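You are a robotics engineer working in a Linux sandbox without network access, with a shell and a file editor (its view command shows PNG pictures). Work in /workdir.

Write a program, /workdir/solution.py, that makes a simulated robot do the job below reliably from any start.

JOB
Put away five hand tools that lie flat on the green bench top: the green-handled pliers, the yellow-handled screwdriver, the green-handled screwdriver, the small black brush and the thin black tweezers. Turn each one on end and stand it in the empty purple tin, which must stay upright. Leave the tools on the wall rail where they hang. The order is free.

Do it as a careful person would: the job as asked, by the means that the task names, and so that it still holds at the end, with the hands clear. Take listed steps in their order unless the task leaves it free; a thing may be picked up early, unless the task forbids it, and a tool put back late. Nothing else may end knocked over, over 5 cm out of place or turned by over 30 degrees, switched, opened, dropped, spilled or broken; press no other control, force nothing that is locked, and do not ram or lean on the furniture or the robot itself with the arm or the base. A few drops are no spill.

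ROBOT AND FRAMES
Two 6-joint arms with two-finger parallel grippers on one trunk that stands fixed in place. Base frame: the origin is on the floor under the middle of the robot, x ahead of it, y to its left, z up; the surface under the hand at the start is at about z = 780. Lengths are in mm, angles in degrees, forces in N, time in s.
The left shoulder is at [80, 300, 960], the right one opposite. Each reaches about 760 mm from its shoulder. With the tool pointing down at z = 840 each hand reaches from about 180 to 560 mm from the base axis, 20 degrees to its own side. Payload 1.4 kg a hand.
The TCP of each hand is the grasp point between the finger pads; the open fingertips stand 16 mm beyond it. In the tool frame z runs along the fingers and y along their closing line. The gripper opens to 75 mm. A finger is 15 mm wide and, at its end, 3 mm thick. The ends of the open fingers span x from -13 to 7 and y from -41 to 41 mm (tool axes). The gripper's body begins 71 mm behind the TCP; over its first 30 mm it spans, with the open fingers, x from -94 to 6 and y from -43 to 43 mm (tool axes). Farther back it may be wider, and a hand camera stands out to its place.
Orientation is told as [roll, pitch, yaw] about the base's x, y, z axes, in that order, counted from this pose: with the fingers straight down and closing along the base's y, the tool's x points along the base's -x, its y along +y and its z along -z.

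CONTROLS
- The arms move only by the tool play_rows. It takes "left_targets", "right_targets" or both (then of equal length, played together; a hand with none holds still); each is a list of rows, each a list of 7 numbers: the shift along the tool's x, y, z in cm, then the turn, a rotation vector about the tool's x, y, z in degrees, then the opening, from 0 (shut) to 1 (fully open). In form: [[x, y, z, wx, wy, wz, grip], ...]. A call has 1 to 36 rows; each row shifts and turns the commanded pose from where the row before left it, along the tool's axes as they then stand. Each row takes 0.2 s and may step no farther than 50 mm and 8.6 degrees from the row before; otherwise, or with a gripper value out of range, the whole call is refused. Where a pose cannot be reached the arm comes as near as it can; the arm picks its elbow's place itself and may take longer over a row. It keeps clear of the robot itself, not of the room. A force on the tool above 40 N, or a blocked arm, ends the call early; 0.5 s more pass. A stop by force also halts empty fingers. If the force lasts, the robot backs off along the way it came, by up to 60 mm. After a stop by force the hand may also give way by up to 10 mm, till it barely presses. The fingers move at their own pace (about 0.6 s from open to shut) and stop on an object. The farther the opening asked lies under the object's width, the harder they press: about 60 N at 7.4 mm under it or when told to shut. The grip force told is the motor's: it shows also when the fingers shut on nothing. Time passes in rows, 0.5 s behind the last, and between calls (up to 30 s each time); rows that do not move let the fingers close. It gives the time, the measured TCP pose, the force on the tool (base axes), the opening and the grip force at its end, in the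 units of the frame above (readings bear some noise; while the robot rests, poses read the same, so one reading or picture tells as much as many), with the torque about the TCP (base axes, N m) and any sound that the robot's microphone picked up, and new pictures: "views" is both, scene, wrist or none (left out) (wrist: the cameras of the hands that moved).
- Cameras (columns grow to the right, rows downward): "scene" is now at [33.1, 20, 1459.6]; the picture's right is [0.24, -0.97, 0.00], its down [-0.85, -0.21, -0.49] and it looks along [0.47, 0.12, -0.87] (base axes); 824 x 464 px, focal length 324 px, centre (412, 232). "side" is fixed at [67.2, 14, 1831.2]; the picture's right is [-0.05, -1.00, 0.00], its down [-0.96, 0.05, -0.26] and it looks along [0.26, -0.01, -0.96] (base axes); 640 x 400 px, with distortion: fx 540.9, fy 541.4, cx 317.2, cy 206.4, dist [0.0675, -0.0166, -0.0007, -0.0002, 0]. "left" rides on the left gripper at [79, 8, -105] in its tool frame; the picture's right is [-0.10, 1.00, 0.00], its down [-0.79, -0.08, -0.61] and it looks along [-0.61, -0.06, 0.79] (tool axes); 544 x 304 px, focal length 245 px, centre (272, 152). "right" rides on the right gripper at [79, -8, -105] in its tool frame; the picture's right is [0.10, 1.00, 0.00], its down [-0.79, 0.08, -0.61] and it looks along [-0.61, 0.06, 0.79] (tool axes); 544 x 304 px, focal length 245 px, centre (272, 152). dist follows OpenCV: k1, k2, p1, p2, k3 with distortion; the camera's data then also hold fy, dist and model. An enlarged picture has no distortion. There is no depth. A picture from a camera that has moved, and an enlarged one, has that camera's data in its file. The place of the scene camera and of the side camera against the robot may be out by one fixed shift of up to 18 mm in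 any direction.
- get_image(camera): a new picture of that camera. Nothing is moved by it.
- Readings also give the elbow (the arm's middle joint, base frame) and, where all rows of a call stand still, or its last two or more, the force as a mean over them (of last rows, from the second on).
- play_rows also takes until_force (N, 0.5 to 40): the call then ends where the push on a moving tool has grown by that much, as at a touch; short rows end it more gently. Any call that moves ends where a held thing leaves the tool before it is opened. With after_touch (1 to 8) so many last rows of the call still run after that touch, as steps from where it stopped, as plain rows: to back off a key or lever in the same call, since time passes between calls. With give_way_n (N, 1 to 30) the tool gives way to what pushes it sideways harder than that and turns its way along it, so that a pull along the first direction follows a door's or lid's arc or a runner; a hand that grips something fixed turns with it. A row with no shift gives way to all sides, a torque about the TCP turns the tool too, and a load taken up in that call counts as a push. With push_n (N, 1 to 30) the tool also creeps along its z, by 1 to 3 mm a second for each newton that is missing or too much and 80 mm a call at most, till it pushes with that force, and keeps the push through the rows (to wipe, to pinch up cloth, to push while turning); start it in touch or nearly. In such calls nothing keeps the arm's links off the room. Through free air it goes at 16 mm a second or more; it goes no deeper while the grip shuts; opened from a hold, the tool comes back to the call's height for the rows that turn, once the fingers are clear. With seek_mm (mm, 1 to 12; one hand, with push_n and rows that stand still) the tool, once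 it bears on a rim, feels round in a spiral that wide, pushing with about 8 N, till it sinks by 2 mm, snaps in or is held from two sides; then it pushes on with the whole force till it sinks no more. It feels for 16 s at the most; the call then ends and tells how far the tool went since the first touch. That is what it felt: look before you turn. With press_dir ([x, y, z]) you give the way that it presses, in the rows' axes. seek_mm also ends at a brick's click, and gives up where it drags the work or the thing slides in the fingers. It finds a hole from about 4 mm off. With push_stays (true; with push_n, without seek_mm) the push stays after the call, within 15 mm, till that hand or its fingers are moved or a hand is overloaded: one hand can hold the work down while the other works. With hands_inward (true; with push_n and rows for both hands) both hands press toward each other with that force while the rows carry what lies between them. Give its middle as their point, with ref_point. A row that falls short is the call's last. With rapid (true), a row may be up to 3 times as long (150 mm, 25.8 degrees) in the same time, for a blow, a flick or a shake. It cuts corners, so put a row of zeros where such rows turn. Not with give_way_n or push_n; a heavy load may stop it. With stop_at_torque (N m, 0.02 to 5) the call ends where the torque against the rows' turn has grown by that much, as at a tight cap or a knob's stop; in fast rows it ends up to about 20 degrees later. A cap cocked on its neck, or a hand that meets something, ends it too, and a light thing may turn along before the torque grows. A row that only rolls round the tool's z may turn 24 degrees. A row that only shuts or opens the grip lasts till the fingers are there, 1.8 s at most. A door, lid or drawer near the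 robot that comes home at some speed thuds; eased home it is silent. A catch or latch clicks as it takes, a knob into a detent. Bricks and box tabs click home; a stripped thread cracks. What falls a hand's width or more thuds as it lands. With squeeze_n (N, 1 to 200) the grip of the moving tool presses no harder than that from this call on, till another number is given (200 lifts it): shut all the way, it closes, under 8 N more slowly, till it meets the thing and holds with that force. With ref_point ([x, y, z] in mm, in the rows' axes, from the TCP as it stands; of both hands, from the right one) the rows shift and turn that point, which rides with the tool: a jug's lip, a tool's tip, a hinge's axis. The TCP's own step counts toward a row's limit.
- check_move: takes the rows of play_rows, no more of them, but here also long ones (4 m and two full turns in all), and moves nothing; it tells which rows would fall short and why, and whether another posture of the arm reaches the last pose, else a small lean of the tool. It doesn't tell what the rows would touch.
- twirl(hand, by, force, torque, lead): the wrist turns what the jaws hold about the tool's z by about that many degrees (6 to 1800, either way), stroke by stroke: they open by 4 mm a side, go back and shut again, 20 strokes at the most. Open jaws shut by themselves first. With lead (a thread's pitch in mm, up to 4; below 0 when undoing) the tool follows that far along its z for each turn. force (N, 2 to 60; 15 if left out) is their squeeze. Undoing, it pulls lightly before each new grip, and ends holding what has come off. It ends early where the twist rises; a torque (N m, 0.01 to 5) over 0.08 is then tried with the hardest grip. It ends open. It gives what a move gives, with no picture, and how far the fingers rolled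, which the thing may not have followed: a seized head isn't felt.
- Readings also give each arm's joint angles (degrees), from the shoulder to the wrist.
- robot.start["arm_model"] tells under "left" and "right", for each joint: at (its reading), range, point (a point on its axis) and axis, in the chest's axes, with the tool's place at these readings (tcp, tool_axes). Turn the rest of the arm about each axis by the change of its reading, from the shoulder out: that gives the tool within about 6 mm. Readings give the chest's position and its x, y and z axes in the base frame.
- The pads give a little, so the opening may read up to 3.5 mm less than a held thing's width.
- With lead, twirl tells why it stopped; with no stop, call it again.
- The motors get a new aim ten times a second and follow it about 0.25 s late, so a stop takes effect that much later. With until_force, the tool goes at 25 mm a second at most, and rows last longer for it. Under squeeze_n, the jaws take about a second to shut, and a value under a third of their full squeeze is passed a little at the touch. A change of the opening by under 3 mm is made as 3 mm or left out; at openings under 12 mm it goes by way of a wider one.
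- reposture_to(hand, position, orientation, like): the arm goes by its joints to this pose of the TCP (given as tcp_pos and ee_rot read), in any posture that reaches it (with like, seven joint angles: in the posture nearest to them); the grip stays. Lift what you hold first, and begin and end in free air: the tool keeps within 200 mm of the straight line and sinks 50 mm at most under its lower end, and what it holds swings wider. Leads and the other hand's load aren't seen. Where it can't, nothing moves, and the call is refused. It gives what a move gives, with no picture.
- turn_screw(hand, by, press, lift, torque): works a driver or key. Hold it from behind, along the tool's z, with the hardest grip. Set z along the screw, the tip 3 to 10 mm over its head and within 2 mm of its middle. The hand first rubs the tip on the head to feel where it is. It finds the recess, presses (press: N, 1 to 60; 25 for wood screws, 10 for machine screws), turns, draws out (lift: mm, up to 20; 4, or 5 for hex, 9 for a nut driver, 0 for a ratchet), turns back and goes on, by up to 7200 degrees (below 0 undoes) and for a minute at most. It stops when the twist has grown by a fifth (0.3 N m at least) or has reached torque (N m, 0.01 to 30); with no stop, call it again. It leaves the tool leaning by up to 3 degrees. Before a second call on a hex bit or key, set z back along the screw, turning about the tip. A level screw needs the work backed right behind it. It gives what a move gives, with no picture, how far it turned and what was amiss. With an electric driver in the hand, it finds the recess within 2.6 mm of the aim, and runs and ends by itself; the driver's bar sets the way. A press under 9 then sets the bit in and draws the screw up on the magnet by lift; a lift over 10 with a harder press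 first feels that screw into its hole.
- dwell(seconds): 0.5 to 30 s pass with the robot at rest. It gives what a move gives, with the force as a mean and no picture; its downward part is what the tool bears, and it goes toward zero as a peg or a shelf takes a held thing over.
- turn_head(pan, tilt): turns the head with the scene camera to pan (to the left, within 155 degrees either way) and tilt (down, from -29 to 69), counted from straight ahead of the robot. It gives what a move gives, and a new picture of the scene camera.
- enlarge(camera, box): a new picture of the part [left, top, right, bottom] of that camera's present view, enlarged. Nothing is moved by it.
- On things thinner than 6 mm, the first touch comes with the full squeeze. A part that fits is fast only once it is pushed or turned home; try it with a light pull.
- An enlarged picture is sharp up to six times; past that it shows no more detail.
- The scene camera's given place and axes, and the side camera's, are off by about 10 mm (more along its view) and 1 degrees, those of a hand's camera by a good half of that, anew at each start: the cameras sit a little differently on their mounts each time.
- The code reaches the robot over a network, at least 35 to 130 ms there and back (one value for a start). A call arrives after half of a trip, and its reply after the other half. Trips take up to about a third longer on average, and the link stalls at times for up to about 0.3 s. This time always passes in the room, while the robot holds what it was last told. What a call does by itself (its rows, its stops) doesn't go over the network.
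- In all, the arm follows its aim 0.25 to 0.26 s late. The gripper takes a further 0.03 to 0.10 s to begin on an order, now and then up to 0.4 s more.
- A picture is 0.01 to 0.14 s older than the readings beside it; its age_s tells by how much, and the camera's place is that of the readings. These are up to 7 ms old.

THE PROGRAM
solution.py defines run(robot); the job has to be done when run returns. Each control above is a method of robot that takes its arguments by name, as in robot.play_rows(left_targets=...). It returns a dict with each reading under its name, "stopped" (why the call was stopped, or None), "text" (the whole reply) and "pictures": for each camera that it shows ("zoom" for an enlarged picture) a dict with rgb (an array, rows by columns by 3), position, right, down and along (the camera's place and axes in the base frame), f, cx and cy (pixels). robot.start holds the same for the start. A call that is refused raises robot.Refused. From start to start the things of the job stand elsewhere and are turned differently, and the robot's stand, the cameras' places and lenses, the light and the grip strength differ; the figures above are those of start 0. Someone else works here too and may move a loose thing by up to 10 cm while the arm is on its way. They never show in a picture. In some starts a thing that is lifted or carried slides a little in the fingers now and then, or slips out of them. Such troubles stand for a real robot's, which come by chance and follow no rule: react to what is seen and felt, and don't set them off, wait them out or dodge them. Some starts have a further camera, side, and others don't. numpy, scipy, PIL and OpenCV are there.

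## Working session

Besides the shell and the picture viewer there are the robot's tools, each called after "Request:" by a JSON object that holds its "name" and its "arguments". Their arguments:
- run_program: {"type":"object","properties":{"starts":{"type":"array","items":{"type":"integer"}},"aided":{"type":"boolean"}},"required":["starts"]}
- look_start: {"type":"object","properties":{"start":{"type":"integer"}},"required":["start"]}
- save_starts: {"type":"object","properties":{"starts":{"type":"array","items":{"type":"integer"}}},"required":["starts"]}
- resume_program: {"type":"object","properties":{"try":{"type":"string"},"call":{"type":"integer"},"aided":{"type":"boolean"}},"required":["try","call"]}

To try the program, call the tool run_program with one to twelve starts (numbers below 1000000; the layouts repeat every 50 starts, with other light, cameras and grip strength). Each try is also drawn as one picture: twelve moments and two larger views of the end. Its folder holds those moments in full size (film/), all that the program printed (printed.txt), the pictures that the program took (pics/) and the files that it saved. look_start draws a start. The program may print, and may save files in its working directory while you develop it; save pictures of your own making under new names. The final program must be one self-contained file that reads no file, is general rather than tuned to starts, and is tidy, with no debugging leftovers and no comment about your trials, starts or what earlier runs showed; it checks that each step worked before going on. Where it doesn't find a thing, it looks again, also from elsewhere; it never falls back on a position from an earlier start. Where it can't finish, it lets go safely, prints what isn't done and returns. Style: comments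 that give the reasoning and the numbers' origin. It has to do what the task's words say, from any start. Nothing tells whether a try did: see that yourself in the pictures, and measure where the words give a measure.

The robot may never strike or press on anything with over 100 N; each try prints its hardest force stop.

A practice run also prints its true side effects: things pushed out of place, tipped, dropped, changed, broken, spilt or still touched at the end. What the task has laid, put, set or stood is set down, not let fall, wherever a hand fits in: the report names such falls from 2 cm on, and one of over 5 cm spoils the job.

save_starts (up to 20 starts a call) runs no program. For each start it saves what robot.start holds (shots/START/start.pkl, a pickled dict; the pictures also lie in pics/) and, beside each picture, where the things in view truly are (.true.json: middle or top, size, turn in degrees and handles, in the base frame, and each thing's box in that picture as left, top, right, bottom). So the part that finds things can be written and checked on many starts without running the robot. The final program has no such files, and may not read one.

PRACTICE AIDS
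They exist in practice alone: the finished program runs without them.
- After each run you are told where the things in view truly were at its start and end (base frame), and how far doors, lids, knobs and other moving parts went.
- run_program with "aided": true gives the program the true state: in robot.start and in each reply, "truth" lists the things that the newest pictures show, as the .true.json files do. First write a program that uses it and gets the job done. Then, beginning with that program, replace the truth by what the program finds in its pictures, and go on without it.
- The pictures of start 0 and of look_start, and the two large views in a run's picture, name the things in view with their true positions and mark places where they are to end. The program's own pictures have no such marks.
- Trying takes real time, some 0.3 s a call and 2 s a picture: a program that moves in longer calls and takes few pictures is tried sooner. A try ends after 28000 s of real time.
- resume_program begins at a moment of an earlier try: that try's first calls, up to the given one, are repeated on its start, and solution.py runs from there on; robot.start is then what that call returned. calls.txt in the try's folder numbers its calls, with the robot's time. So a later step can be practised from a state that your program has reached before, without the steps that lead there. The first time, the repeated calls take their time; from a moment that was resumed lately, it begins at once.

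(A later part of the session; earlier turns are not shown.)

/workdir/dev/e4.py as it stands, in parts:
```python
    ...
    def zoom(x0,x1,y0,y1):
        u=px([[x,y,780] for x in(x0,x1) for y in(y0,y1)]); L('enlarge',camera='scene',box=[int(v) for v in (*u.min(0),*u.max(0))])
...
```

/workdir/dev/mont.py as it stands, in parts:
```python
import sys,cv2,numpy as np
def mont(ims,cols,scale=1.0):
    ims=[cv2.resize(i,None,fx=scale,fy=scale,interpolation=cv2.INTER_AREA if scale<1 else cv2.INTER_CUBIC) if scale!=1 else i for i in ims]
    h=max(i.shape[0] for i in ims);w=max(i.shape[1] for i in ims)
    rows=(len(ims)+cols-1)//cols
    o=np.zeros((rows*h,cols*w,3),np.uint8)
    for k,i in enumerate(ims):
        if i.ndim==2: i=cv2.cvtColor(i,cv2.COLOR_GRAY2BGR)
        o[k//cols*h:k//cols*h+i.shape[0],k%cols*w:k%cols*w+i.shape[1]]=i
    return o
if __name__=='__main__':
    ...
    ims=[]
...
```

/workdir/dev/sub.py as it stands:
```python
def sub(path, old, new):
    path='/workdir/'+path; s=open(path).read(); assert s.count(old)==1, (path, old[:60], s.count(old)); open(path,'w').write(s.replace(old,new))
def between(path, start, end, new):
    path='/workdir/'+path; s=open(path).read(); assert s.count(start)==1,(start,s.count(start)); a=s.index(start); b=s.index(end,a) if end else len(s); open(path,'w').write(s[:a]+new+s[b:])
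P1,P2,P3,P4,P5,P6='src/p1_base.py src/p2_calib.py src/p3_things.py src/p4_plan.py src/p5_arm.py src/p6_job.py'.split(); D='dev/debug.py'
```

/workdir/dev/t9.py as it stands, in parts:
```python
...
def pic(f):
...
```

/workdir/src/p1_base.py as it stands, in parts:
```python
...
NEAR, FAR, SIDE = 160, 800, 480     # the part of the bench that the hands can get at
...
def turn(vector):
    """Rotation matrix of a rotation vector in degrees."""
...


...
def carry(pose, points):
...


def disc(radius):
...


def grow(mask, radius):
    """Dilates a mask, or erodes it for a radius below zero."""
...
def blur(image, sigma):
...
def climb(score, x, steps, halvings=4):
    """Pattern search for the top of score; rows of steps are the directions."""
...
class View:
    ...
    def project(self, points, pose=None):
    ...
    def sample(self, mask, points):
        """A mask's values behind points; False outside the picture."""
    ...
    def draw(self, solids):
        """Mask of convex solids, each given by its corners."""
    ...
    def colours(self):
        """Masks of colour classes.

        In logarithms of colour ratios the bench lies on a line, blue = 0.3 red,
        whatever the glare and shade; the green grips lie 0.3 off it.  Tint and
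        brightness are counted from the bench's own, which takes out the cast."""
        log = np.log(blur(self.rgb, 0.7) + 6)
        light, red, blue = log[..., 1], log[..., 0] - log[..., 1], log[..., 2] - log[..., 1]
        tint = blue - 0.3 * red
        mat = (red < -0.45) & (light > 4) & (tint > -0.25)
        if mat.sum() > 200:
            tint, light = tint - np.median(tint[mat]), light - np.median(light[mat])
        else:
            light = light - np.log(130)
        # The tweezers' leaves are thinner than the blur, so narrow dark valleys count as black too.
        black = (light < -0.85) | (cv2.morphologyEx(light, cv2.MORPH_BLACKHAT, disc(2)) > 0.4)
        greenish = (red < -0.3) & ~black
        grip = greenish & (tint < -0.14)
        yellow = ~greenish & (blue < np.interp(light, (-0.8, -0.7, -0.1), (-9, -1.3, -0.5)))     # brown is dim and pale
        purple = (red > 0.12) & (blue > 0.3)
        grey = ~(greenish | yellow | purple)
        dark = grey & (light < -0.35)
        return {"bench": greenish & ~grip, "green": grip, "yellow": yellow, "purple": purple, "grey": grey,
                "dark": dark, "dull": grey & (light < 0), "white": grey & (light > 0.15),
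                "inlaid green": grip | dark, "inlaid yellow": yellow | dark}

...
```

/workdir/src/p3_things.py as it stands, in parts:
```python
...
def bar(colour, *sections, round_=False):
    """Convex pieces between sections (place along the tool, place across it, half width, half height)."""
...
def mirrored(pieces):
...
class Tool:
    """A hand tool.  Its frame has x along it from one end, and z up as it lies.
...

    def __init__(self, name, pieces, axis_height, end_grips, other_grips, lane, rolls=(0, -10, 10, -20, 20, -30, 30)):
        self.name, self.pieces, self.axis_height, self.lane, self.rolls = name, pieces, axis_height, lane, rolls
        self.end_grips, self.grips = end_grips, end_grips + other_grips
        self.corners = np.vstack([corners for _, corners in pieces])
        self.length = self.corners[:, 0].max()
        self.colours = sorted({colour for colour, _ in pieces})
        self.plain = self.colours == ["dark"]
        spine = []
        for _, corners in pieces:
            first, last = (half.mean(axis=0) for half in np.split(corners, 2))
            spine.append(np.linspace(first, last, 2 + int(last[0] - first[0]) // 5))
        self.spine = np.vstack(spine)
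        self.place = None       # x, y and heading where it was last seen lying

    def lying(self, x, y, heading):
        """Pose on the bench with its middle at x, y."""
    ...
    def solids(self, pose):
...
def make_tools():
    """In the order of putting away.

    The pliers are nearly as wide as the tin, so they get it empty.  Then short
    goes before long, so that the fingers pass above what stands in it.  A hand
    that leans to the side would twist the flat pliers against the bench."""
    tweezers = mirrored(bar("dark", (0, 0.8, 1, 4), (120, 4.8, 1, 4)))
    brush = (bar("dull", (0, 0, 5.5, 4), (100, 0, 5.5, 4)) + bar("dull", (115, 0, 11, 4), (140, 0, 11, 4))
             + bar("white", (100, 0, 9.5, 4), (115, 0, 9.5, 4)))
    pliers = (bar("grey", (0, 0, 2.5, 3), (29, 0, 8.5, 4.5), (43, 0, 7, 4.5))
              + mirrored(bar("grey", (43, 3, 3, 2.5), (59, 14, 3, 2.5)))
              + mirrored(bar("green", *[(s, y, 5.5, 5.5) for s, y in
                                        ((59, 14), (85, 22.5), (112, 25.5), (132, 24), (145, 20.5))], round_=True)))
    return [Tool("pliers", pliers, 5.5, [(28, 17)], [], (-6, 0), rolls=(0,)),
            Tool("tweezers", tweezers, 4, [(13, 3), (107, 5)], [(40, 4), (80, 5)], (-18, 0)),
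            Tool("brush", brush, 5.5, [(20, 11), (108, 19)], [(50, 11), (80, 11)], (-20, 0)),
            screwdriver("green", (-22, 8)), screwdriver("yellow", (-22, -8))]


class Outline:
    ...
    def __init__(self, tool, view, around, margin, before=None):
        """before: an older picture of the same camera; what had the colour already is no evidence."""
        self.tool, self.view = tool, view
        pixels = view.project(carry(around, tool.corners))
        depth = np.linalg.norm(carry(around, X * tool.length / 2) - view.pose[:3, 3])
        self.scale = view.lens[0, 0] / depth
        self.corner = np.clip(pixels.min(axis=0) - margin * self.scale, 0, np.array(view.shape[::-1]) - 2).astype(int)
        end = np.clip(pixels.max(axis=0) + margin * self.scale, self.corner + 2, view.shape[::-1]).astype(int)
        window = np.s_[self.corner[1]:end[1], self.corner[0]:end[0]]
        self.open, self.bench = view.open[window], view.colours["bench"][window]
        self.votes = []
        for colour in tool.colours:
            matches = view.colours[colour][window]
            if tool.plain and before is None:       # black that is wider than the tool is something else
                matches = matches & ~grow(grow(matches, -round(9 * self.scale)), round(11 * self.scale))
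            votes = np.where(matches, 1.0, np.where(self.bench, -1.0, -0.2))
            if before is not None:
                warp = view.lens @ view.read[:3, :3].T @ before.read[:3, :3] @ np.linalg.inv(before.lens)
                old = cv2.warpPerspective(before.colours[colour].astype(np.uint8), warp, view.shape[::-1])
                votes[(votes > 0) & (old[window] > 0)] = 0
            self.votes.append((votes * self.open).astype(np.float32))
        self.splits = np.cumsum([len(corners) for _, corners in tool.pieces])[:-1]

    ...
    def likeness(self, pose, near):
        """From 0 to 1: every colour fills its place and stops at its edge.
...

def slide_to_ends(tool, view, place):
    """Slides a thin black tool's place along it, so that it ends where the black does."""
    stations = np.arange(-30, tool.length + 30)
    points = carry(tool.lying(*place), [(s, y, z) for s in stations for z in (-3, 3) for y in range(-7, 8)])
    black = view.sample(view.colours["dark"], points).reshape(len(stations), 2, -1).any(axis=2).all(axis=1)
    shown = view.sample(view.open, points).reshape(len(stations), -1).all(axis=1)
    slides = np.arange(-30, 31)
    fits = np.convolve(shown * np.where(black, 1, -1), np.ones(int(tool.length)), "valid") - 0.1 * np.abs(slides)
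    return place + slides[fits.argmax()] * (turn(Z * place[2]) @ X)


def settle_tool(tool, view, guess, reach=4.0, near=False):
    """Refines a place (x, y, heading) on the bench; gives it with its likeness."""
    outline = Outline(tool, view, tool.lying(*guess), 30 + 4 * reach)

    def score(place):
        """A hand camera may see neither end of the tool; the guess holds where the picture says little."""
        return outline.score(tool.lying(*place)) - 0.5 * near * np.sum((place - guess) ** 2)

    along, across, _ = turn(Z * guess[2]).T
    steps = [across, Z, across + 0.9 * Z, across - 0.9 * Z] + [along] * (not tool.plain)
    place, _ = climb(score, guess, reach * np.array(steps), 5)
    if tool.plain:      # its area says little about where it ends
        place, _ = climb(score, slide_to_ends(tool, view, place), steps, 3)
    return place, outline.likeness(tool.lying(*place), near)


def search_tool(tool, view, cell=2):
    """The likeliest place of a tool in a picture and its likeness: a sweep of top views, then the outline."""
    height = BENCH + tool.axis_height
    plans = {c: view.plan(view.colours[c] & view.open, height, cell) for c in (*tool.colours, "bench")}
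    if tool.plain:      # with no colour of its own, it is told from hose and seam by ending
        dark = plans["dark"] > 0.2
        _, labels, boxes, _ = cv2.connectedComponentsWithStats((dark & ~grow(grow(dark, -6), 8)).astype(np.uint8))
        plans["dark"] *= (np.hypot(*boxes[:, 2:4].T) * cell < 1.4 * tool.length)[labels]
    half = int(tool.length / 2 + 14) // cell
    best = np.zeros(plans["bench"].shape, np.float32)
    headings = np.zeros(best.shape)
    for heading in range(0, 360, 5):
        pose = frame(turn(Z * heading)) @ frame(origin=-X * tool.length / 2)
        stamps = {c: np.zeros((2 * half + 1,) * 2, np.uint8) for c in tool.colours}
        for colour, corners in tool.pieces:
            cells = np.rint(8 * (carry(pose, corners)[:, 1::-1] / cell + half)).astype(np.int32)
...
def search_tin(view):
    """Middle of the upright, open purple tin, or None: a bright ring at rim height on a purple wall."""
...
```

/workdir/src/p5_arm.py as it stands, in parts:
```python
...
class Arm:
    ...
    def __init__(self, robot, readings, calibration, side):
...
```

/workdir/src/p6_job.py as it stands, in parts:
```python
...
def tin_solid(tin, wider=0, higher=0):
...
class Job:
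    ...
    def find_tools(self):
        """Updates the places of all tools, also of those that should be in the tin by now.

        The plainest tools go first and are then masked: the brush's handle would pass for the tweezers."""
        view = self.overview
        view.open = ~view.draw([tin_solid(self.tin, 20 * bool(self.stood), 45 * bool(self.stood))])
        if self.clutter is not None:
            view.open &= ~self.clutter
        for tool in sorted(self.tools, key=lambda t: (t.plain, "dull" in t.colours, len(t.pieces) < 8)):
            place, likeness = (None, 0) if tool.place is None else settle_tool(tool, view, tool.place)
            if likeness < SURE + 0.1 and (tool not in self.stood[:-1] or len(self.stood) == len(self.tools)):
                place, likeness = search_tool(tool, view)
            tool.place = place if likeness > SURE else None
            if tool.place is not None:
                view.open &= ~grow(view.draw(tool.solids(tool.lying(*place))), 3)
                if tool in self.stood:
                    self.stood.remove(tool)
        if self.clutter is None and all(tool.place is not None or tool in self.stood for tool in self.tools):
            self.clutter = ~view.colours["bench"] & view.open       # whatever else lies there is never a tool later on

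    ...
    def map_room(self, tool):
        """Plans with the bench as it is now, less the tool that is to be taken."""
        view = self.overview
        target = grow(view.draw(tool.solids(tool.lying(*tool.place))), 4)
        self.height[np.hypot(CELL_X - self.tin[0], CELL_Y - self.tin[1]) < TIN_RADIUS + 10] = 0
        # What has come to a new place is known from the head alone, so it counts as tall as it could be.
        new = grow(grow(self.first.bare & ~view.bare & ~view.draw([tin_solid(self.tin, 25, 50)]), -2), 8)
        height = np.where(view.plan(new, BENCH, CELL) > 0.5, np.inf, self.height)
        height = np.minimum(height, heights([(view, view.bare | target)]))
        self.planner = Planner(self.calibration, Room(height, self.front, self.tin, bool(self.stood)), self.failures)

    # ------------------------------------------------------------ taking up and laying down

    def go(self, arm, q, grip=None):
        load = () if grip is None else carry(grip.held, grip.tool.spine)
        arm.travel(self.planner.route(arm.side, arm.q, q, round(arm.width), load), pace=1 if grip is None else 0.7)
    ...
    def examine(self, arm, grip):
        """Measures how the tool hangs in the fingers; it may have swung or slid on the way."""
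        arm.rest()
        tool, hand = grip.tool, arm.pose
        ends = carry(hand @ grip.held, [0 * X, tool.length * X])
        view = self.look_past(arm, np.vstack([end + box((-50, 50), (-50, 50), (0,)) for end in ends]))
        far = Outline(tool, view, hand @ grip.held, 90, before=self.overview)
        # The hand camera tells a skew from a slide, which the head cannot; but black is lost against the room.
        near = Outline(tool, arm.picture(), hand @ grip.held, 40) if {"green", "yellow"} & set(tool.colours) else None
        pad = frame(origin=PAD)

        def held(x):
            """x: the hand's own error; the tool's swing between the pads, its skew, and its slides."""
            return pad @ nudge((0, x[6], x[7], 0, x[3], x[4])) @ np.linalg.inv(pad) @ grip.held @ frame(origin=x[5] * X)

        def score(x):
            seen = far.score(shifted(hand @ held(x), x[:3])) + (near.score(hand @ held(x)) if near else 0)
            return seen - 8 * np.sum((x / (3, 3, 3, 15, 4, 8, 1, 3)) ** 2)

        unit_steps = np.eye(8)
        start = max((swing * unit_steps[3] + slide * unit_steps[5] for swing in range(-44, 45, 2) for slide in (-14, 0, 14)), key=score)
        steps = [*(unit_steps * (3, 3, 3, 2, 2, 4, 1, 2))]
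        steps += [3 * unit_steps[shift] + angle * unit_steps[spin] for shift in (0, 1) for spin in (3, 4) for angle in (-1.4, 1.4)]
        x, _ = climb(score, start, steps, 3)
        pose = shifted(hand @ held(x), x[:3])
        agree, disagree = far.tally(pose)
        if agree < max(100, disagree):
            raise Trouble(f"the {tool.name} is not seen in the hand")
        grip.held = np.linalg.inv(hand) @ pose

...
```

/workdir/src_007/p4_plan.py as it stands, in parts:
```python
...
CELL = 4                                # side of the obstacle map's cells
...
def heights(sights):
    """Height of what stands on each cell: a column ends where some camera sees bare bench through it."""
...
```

View /workdir/v/a.png

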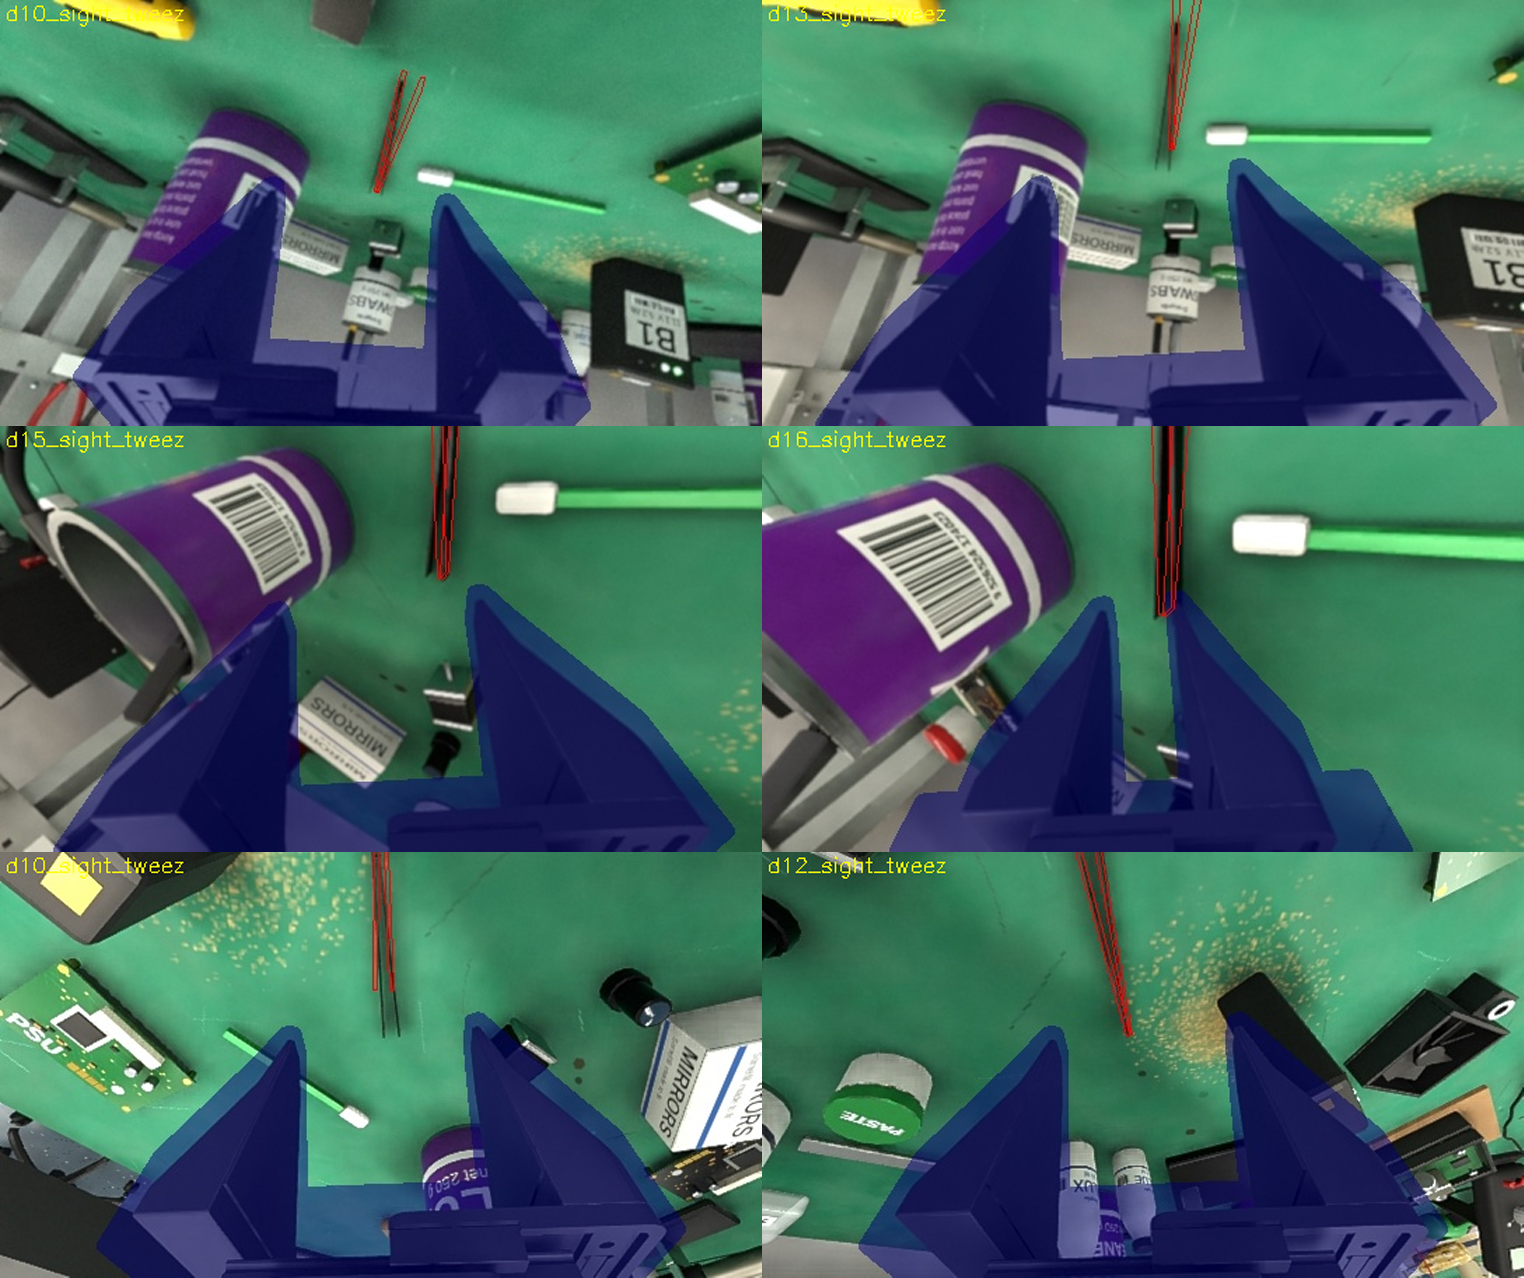

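View /workdir/runs/013_start6/d09_tin.jpg

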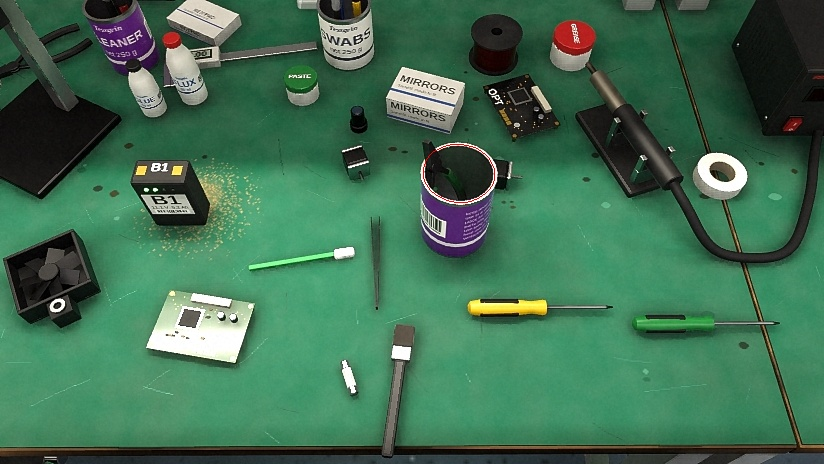

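```bash
cd /workdir; cat dev/t9.py dev/load.py; ls runs/013_start6/pics | head -60; grep -n "enlarge" runs/013_start6/calls.txt | head -12
```

```text
from load import *
import json,re
def pic(f):
    j=json.load(open(f[:-4]+'.json')); j=j.get('camera',j); j['rgb']=cv2.imread(f)[...,::-1].copy(); return View(j)
if __name__=='__main__':
  for r in sys.argv[1:]:
    fs=sorted(glob.glob(f'/workdir/runs/{r}/pics/*zoom.png')); v=pic(fs[4 if r<'008' else 5]); out=[]
    tin=search_tin(v); v.open=~v.draw([tin_solid(tin)])
    for T in sorted(make_tools(), key=lambda t: (t.plain, "dull" in t.colours, len(t.pieces) < 8)):
        p,l=search_tool(T,v); v.open&=~grow(v.draw(T.solids(T.lying(*p))),3); l2=search_tool(T,v)[1]; out.append('%s %s %.2f/%.2f'%(T.name[:3],np.round(p).astype(int),l,l2))
    print(r,*out)
import glob,pickle,time,sys
DBG=[]
exec(''.join(open(f).read() for f in sorted(glob.glob('/workdir/src/p*.py'))))
from mont import mont
np.set_printoptions(suppress=True,precision=1,linewidth=200)
def dec(c): return {**c,'rgb':cv2.imdecode(c['rgb'],1)[...,::-1].copy()}
def tool_pose(r,h):
    a=r[h+'_ee_rot']; return frame(turn(Z*a[2])@turn(Y*a[1])@turn(X*a[0])@DOWNWARD,r[h+'_tcp_pos'])
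000_left.json
000_left.png
000_right.json
000_right.png
000_scene.json
000_scene.png
000_side.json
000_side.png
006_scene.json
006_scene.png
007_zoom.json
007_zoom.png
008_zoom.json
008_zoom.png
009_zoom.json
009_zoom.png
010_zoom.json
010_zoom.png
011_zoom.json
011_zoom.png
014_left.json
014_left.png
017_left.json
017_left.png
020_left.json
020_left.png
022_left.json
022_left.png
025_left.json
025_left.png
028_left.json
028_left.png
033_right.json
033_right.png
036_right.json
036_right.png
039_right.json
039_right.png
041_right.json
041_right.png
044_right.json
044_right.png
047_right.json
047_right.png
050_zoom.json
050_zoom.png
056_right.json
056_right.png
061_right.json
061_right.png
074_zoom.json
074_zoom.png
075_right.json
075_right.png
076_zoom.json
076_zoom.png
078_zoom.json
078_zoom.png
081_zoom.json
081_zoom.png
6:6 8.3 s enlarge
7:7 8.4 s enlarge
8:8 8.4 s enlarge
9:9 8.5 s enlarge
10:10 8.8 s enlarge
39:39 82.5 s enlarge
57:57 117.9 s enlarge
59:59 118.2 s enlarge
61:61 121.3 s enlarge
64:64 124.0 s enlarge
76:76 142.5 s enlarge
98:98 202.9 s enlarge
```

```bash
cd /workdir/dev; cat > t10.py <<'E'
from t9 import *
R='/workdir/runs/013_start6/pics/'
T=make_tools()[1]
ims=[]
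for f in ('007_zoom','009_zoom','050_zoom'):
    v=pic(R+f+'.png'); P=carry(T.lying(403,53,2),T.corners); px=v.project(P); c=px.mean(0).astype(int); h=int(max(60,np.ptp(px[:,1])*0.65))
    w=np.s_[max(0,c[1]-h):c[1]+h,max(0,c[0]-h//2):c[0]+h//2]
    print(f,v.lens[0,0],v.rgb[w].shape)
    for im in (v.rgb[w][...,::-1], np.dstack([v.colours['dark'][w]*255]*3).astype(np.uint8)):
        im=cv2.resize(np.ascontiguousarray(im),None,fx=600/im.shape[0],fy=600/im.shape[0],interpolation=cv2.INTER_NEAREST); ims.append(im[:600])
cv2.imwrite('/workdir/v/a.png',np.hstack(ims))
E
python3 t10.py
```

```text
007_zoom 1068.5 (198, 98, 3)
009_zoom 1310.5 (86, 122, 3)
050_zoom 651.7 (120, 60, 3)
```

View /workdir/v/a.png

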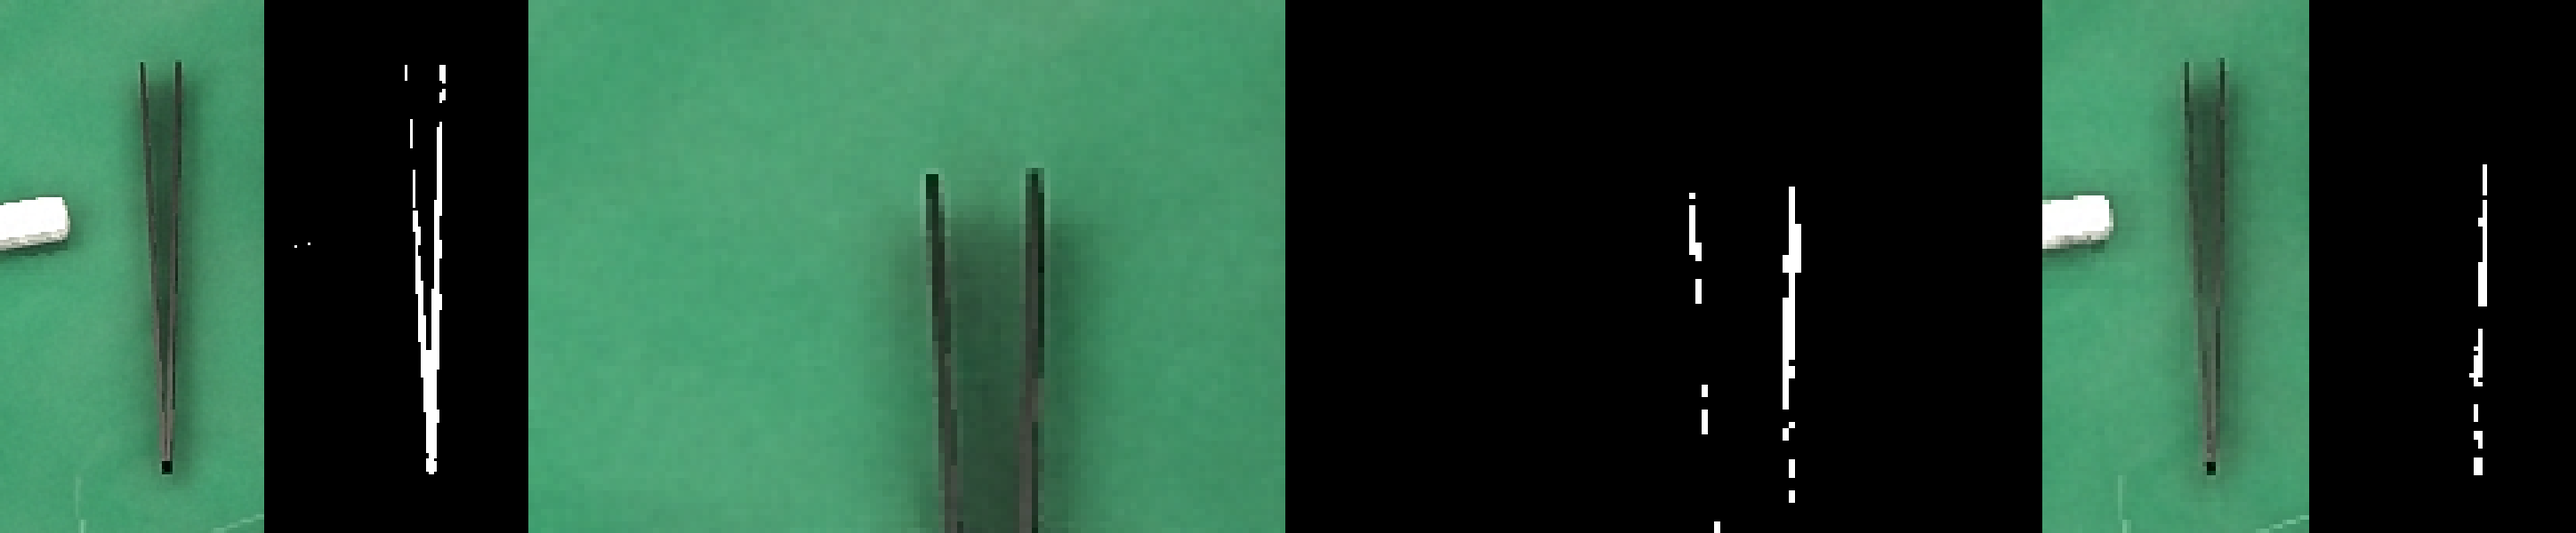

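```bash
cd /workdir/dev; cat > t11.py <<'E'
from t9 import *
import os
# wrist pictures of the tweezers: masks for several thresholds
out=[]
for d in sorted(glob.glob('/workdir/runs/013_*')):
    sj=sorted(glob.glob(d+'/d*_sight_tweez.jpg'))
    ws=[f for f in sorted(glob.glob(d+'/pics/*_left.png')+glob.glob(d+'/pics/*_right.png'))]
    W=[cv2.imread(f) for f in ws]
    for s in sj:
        a=cv2.imread(s); i=int(np.argmin([np.abs(a[:100].astype(int)-w[:100]).mean() for w in W])); out.append(ws[i])
print(len(out)); pickle.dump(out,open('/workdir/dev/tw.pkl','wb'))
rows=[]
for f in out:
    v=pic(f); light=np.log(blur(v.rgb,0.7)+6)[...,1]
    r=14; bh=cv2.morphologyEx(light,cv2.MORPH_BLACKHAT,np.ones((2*r+1,)*2))
    w=np.s_[0:170,215:345]
    m=np.dstack([(bh>0.2)*255,(bh>0.3)*255,(v.colours['dark'])*255]).astype(np.uint8)
    rows.append(np.hstack([v.rgb[w][...,::-1],m[w]]))
while len(rows)%6: rows.append(rows[0]*0)
im=np.vstack([np.hstack(rows[i:i+6]) for i in range(0,len(rows),6)])
cv2.imwrite('/workdir/v/a.png',cv2.resize(im,None,fx=1.3,fy=1.3))
E
python3 t11.py
```

```text
23
```

View /workdir/v/a.png

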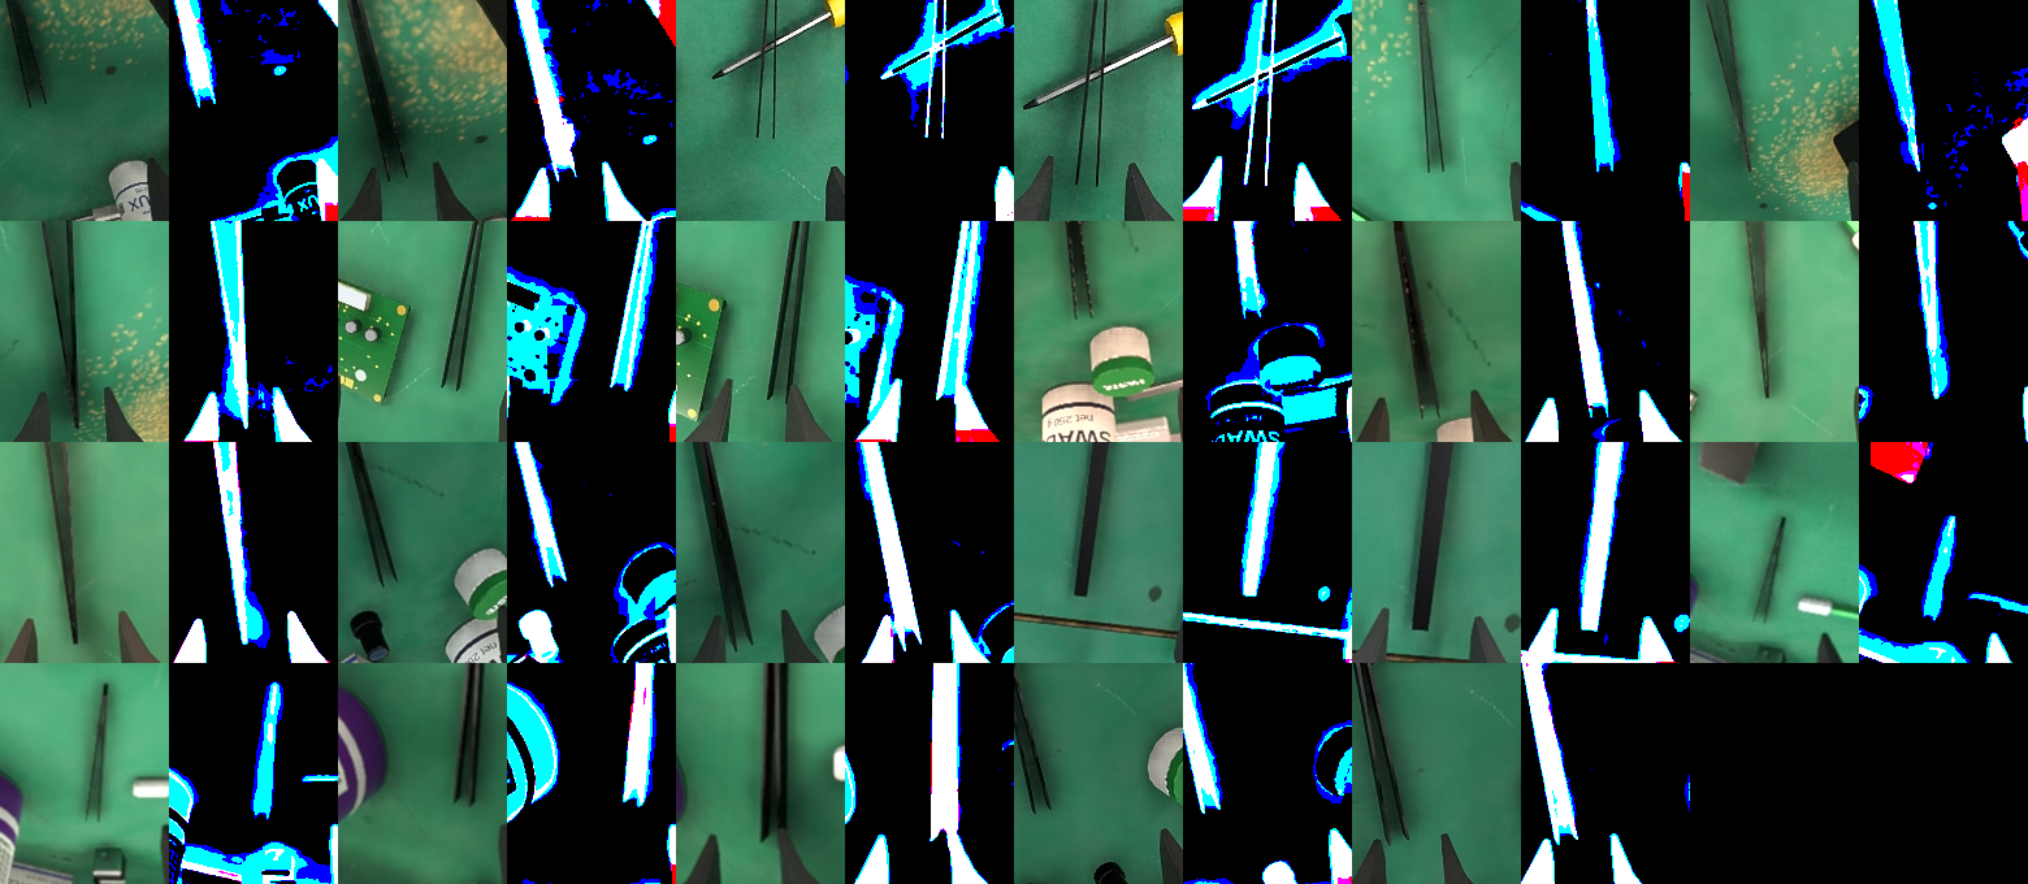

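```bash
cd /workdir; rm -rf src_013; cp -r src src_013; cd dev; python3 - <<'E'
from sub import *
sub(P1, '''        # The tweezers' leaves are thinner than the blur, so narrow dark valleys count as black too.
        black = (light < -0.85) | (cv2.morphologyEx(light, cv2.MORPH_BLACKHAT, disc(2)) > 0.4)
''', '''        black = (light < -0.85) | (cv2.morphologyEx(light, cv2.MORPH_BLACKHAT, disc(2)) > 0.4)
''')
sub(P1, '''        return {"bench": greenish & ~grip, "green": grip, "yellow": yellow, "purple": purple, "grey": grey,
                "dark": dark, "dull"''', '''        # Seen edge-on, the tweezers' leaves are thinner than a pixel; the shade between them shows all the same.
        shaded = dark | (cv2.morphologyEx(light, cv2.MORPH_BLACKHAT, np.ones((29, 29))) > 0.3)
        return {"bench": greenish & ~grip, "green": grip, "yellow": yellow, "purple": purple, "grey": grey,
                "shaded": shaded, "dull"''')
sub(P3, '''self.plain = self.colours == ["dark"]''', '''self.plain = self.colours == ["shaded"]''')
sub(P3, '''    tweezers = mirrored(bar("dark", (0, 0.8, 1, 4), (120, 4.8, 1, 4)))
''', '''    tweezers = bar("shaded", (0, 0, 2, 4), (120, 0, 6, 4))
''')
sub(P3, '''view.colours["dark"], points''', '''view.colours["shaded"], points''')
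sub(P3, '''        dark = plans["dark"] > 0.2''', '''        dark = plans["shaded"] > 0.2''')
sub(P3, '''plans["dark"] *=''', '''plans["shaded"] *=''')
E
cat > t12.py <<'E'
from t9 import *
from multiprocessing import Pool
def one(d):
    fs=sorted(glob.glob(d+'/pics/*zoom.png'))
    if len(fs)<6: return None
    f=fs[5]; v=pic(f); out=[]
    if abs(v.lens[0,0]-pic(fs[4]).lens[0,0])>1: f=fs[4]; v=pic(f)
    tin=search_tin(v)
    if tin is None: return None
    v.open=~v.draw([tin_solid(tin)])
    for T in sorted(make_tools(), key=lambda t: (t.plain, "dull" in t.colours, len(t.pieces) < 8)):
        p,l=search_tool(T,v); v.open&=~grow(v.draw(T.solids(T.lying(*p))),3)
        if T.plain:
            p2,l2=search_tool(T,v); return '%s %s %.2f / %s %.2f'%(d[-12:],np.round(p).astype(int),l,np.round(p2).astype(int),l2)
if __name__=='__main__':
    cv2.setNumThreads(1)
    with Pool(6) as P:
        for r in P.map(one,[d for d in sorted(glob.glob('/workdir/runs/0*')) if d.split('/')[-1]>='004']):
            if r: print(r)
E
nproc; time timeout 500 python3 t12.py
```

```text
2
s/006_start8 [573 275   6] 0.99 / [ 744 -324  360] 0.69
s/007_start0 [541 220 315] 0.98 / [ 268 -328    3] 0.68
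s/007_start7 [665 280 106] 0.97 / [388 314  79] 0.56
s/007_start8 [573 275   6] 0.99 / [ 705 -323  358] 0.70
s/008_start1 [597 256 243] 0.98 / [ 700 -288   -1] 0.70
s/008_start2 [643 267 162] 0.81 / [347 312 261] 0.49
s/008_start7 [665 280 106] 0.97 / [388 314  79] 0.56
s/008_start8 [573 275   7] 0.99 / [356 316 439] 0.54
/010_start10 [556 255  22] 0.96 / [ 453 -247   19] 0.71
s/010_start4 [573 231 340] 0.95 / [297 273 261] 0.53
s/010_start5 [567 320 288] 0.93 / [ 272 -282  360] 0.70
/013_start11 [517 297   9] 0.90 / [ 267 -321    4] 0.69
/013_start12 [534 228 239] 0.99 / [637 -78 213] 0.49
/013_start13 [614 224 347] 0.98 / [672 -44  22] 0.66
s/013_start3 [664 284 320] 0.85 / [ 732 -264  358] 0.68
s/013_start6 [403  44   2] 0.95 / [ 620 -120   14] 0.52
s/013_start9 [629 290 270] 1.00 / [465 194 281] 0.51
real	1m33.306s
user	2m54.963s
sys	0m0.259s
```

```bash
cd /workdir/dev; python3 - <<'E'
from sub import *
sub(P3, '''                matches = matches & ~grow(grow(matches, -round(9 * self.scale)), round(11 * self.scale))
''', '''                matches = matches & ~grow(grow(matches, -round(11 * self.scale)), round(13 * self.scale))
                self.thin[window] = matches
''')
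sub(P3, '''        self.votes = []
''', '''        self.votes, self.thin = [], np.zeros(view.shape, bool)
''')
between(P3, '''

def slide_to_ends(''', '''def settle_tool(''', '''
    def streak(self, pose):
        """Along a thin black tool, from 30 mm before it to 30 mm past it: 1 on black, -1 off it, 0 where hidden."""
        stations = np.arange(-30, self.tool.length + 30)
        points = carry(pose, [(s, y, z) for s in stations for z in (-3, 3) for y in range(-7, 8)])
        black = self.view.sample(self.thin, points).reshape(len(stations), 2, -1).any(axis=2).all(axis=1)
        shown = self.view.sample(self.view.open, points).reshape(len(stations), -1).all(axis=1)
        return shown * np.where(black, 1, -1)


''')
between(P3, '''    if tool.plain:      # its area says''', '''def search_tool''', '''    if not tool.plain:
        return place, outline.likeness(tool.lying(*place), near)
    # Its area says little about where it ends, so it is slid till it ends where the black does.
    slides = np.arange(-30, 31)
    fits = np.convolve(outline.streak(tool.lying(*place)), np.ones(int(tool.length)), "valid") - 0.1 * np.abs(slides)
    place, _ = climb(score, place + slides[fits.argmax()] * (turn(Z * place[2]) @ X), steps, 3)
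    black = outline.streak(tool.lying(*place)) > 0
    runs_on = max(black[:24].mean(), black[-24:].mean())        # as a seam or a cable does
    return place, outline.likeness(tool.lying(*place), near) * (1 - runs_on / 3)


''')
sub(P3, '''    def __init__(self, name, pieces, axis_height, end_grips, other_grips, lane, rolls=(0, -10, 10, -20, 20, -30, 30)):
''', '''    def __init__(self, name, pieces, axis_height, end_grips=(), other_grips=(), lane=(0, 0), rolls=(0, -10, 10, -20, 20, -30, 30)):
''')
sub(P3, '''        self.place = None       # x, y''', '''        self.squeezed = self    # its shape in the fingers
        self.place = None       # x, y''')
sub(P3, '''    tweezers = bar("shaded", (0, 0, 2, 4), (120, 0, 6, 4))
''', '''    tweezers = Tool("tweezers", bar("shaded", (0, 0, 2, 4), (120, 0, 6, 4)), 4, [(13, 3), (107, 5)], [(40, 4), (80, 5)], (-18, 0))
    tweezers.squeezed = Tool("tweezers", bar("shaded", (0, 0, 1.5, 4), (120, 0, 1.5, 4)), 4)
''')
sub(P3, '''(-6, 0), rolls=(0,)),
            Tool("tweezers", tweezers, 4, [(13, 3), (107, 5)], [(40, 4), (80, 5)], (-18, 0)),
''', '''(-6, 0), rolls=(0,)), tweezers,
''')
sub(P6, "tool, hand = grip.tool, arm.pose", "tool, hand = grip.tool.squeezed, arm.pose")
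sub(P6, '''self.clutter = ~view.colours["bench"] & view.open       # whatever else lies there is never a tool later on''',
 '''# Whatever else lies there is never a tool later on.
            self.clutter = (view.colours["shaded"] | ~view.colours["bench"]) & view.open''')
sub(P6, '''        height = np.minimum(height, heights([(view, view.bare | target)]))
''', '''        height = np.minimum(height, heights([(view, view.bare | target)]))
        for other in self.tools:        # shafts and tweezers are too thin for the pictures to give their height
            if other is not tool and other.place is not None:
                x, y, _ = carry(other.lying(*other.place), other.spine).T
                cells = np.clip(np.rint([(x - NEAR) / CELL, (y + SIDE) / CELL]).astype(int).T, 0, np.array(height.shape) - 1)
                np.maximum.at(height, tuple(cells.T), other.axis_height + 4)
''')
E
time timeout 500 python3 t12.py
```

```text
s/006_start8 [573 275   6] 0.98 / [703 -49  24] 0.61
s/007_start0 [541 220 315] 0.98 / [636 -56  31] 0.60
s/007_start7 [665 280 106] 0.97 / [388 314  79] 0.56
s/007_start8 [573 275   6] 0.98 / [704 -48  24] 0.63
s/008_start1 [597 256 243] 0.98 / [355 338 262] 0.52
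s/008_start2 [641 268 522] 0.93 / [347 312 261] 0.49
s/008_start7 [665 280 106] 0.97 / [388 314  79] 0.56
s/008_start8 [574 275   6] 0.99 / [702 -49  24] 0.62
/010_start10 [556 255  22] 0.96 / [ 482 -237   19] 0.59
s/010_start4 [573 231 340] 0.95 / [297 273 261] 0.53
s/010_start5 [567 320 288] 0.92 / [631  97  68] 0.61
/013_start11 [517 297   9] 0.90 / [631 -41  31] 0.64
/013_start12 [534 228 239] 0.99 / [638 -78  29] 0.50
/013_start13 [614 224 347] 0.90 / [671 -46  24] 0.65
s/013_start3 [663 285 320] 0.99 / [ 449 -468  179] 0.60
s/013_start6 [403  44   2] 0.95 / [ 618 -116   24] 0.60
s/013_start9 [629 290 270] 1.00 / [346 324 264] 0.51
real	1m32.943s
user	2m54.207s
sys	0m0.267s
```

```bash
cd /workdir; grep -n -B8 -A6 "STOP" runs/013_start6/log.txt | cut -c1-160 | head -30; sed -n 205,217p runs/013_start6/calls.txt | cut -c1-200; ls runs/013_start6/film; R=runs/013_start6; python3 dev/mont.py v/a.png 2 1.3 $R/d22_sight_brush.jpg $R/d23_sight_brush.jpg $R/d21_tin.jpg $R/d24_tin.jpg
```

```text
105-  438 c196  stood
106-  444 c199   tin [447.4 -39.5]
107-  444 c199   search tweezers [465.  291.7 441.1] 0.32
108-  444 c199 PUT brush [249.9  30.7 351.9]
109-  444 c199  take ('brush', 'right', 108, -1, 0, 0)
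110-  453 c203   sight [249.7  29.2 351.9] moved [-0.2 -1.5  0. ] like 0.95
111-  457 c207   sight [251.9  28.3 351. ] moved [ 2.1 -0.9 -0.9] like 0.83
112-  462 c211    creep5 x1 z 796 short 1.7 [-2.1 -1.7] [1.8, 1.9, 7.1] w 44.7
113:  467 c214   STOP stopped in row 6 (right hand): the held thing left the tool; the commanded pose is now the measured one
114-  467 c214   TEXT stopped in row 6 (right hand): the held thing left the tool; the commanded pose is now the measured one
115-  467 c214   TROUBLE in take the right arm did not get there: stopped in row 6 (right hand): the held thing left the tool; the commanded pose is now the mea
116-  474 c218   tin [446.5 -40.6]
117-  474 c218   search tweezers [683.3 302.8 381. ] 0.01
118-  474 c218 PUT brush [252.5  25.7 351.3]
119-  474 c218   fetch 1.7 ('brush', 'right', 80, -1, 10, 0) (330, 30, 60)
205 456.1 s play_rows
206 457.4 s dwell
207 457.4 s get_image
208 458.4 s play_rows
209 459.4 s play_rows
210 460.3 s play_rows
211 462.3 s play_rows
212 463.6 s play_rows
213 464.8 s play_rows
214 466.9 s play_rows
215 468.0 s play_rows
216 471.4 s play_rows
217 474.2 s play_rows
00_0s.png
01_23s.png
02_50s.png
03_94s.png
04_118s.png
05_148s.png
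06_200s.png
07_252s.png
08_321s.png
09_448s.png
10_560s.png
11_686s.png
```

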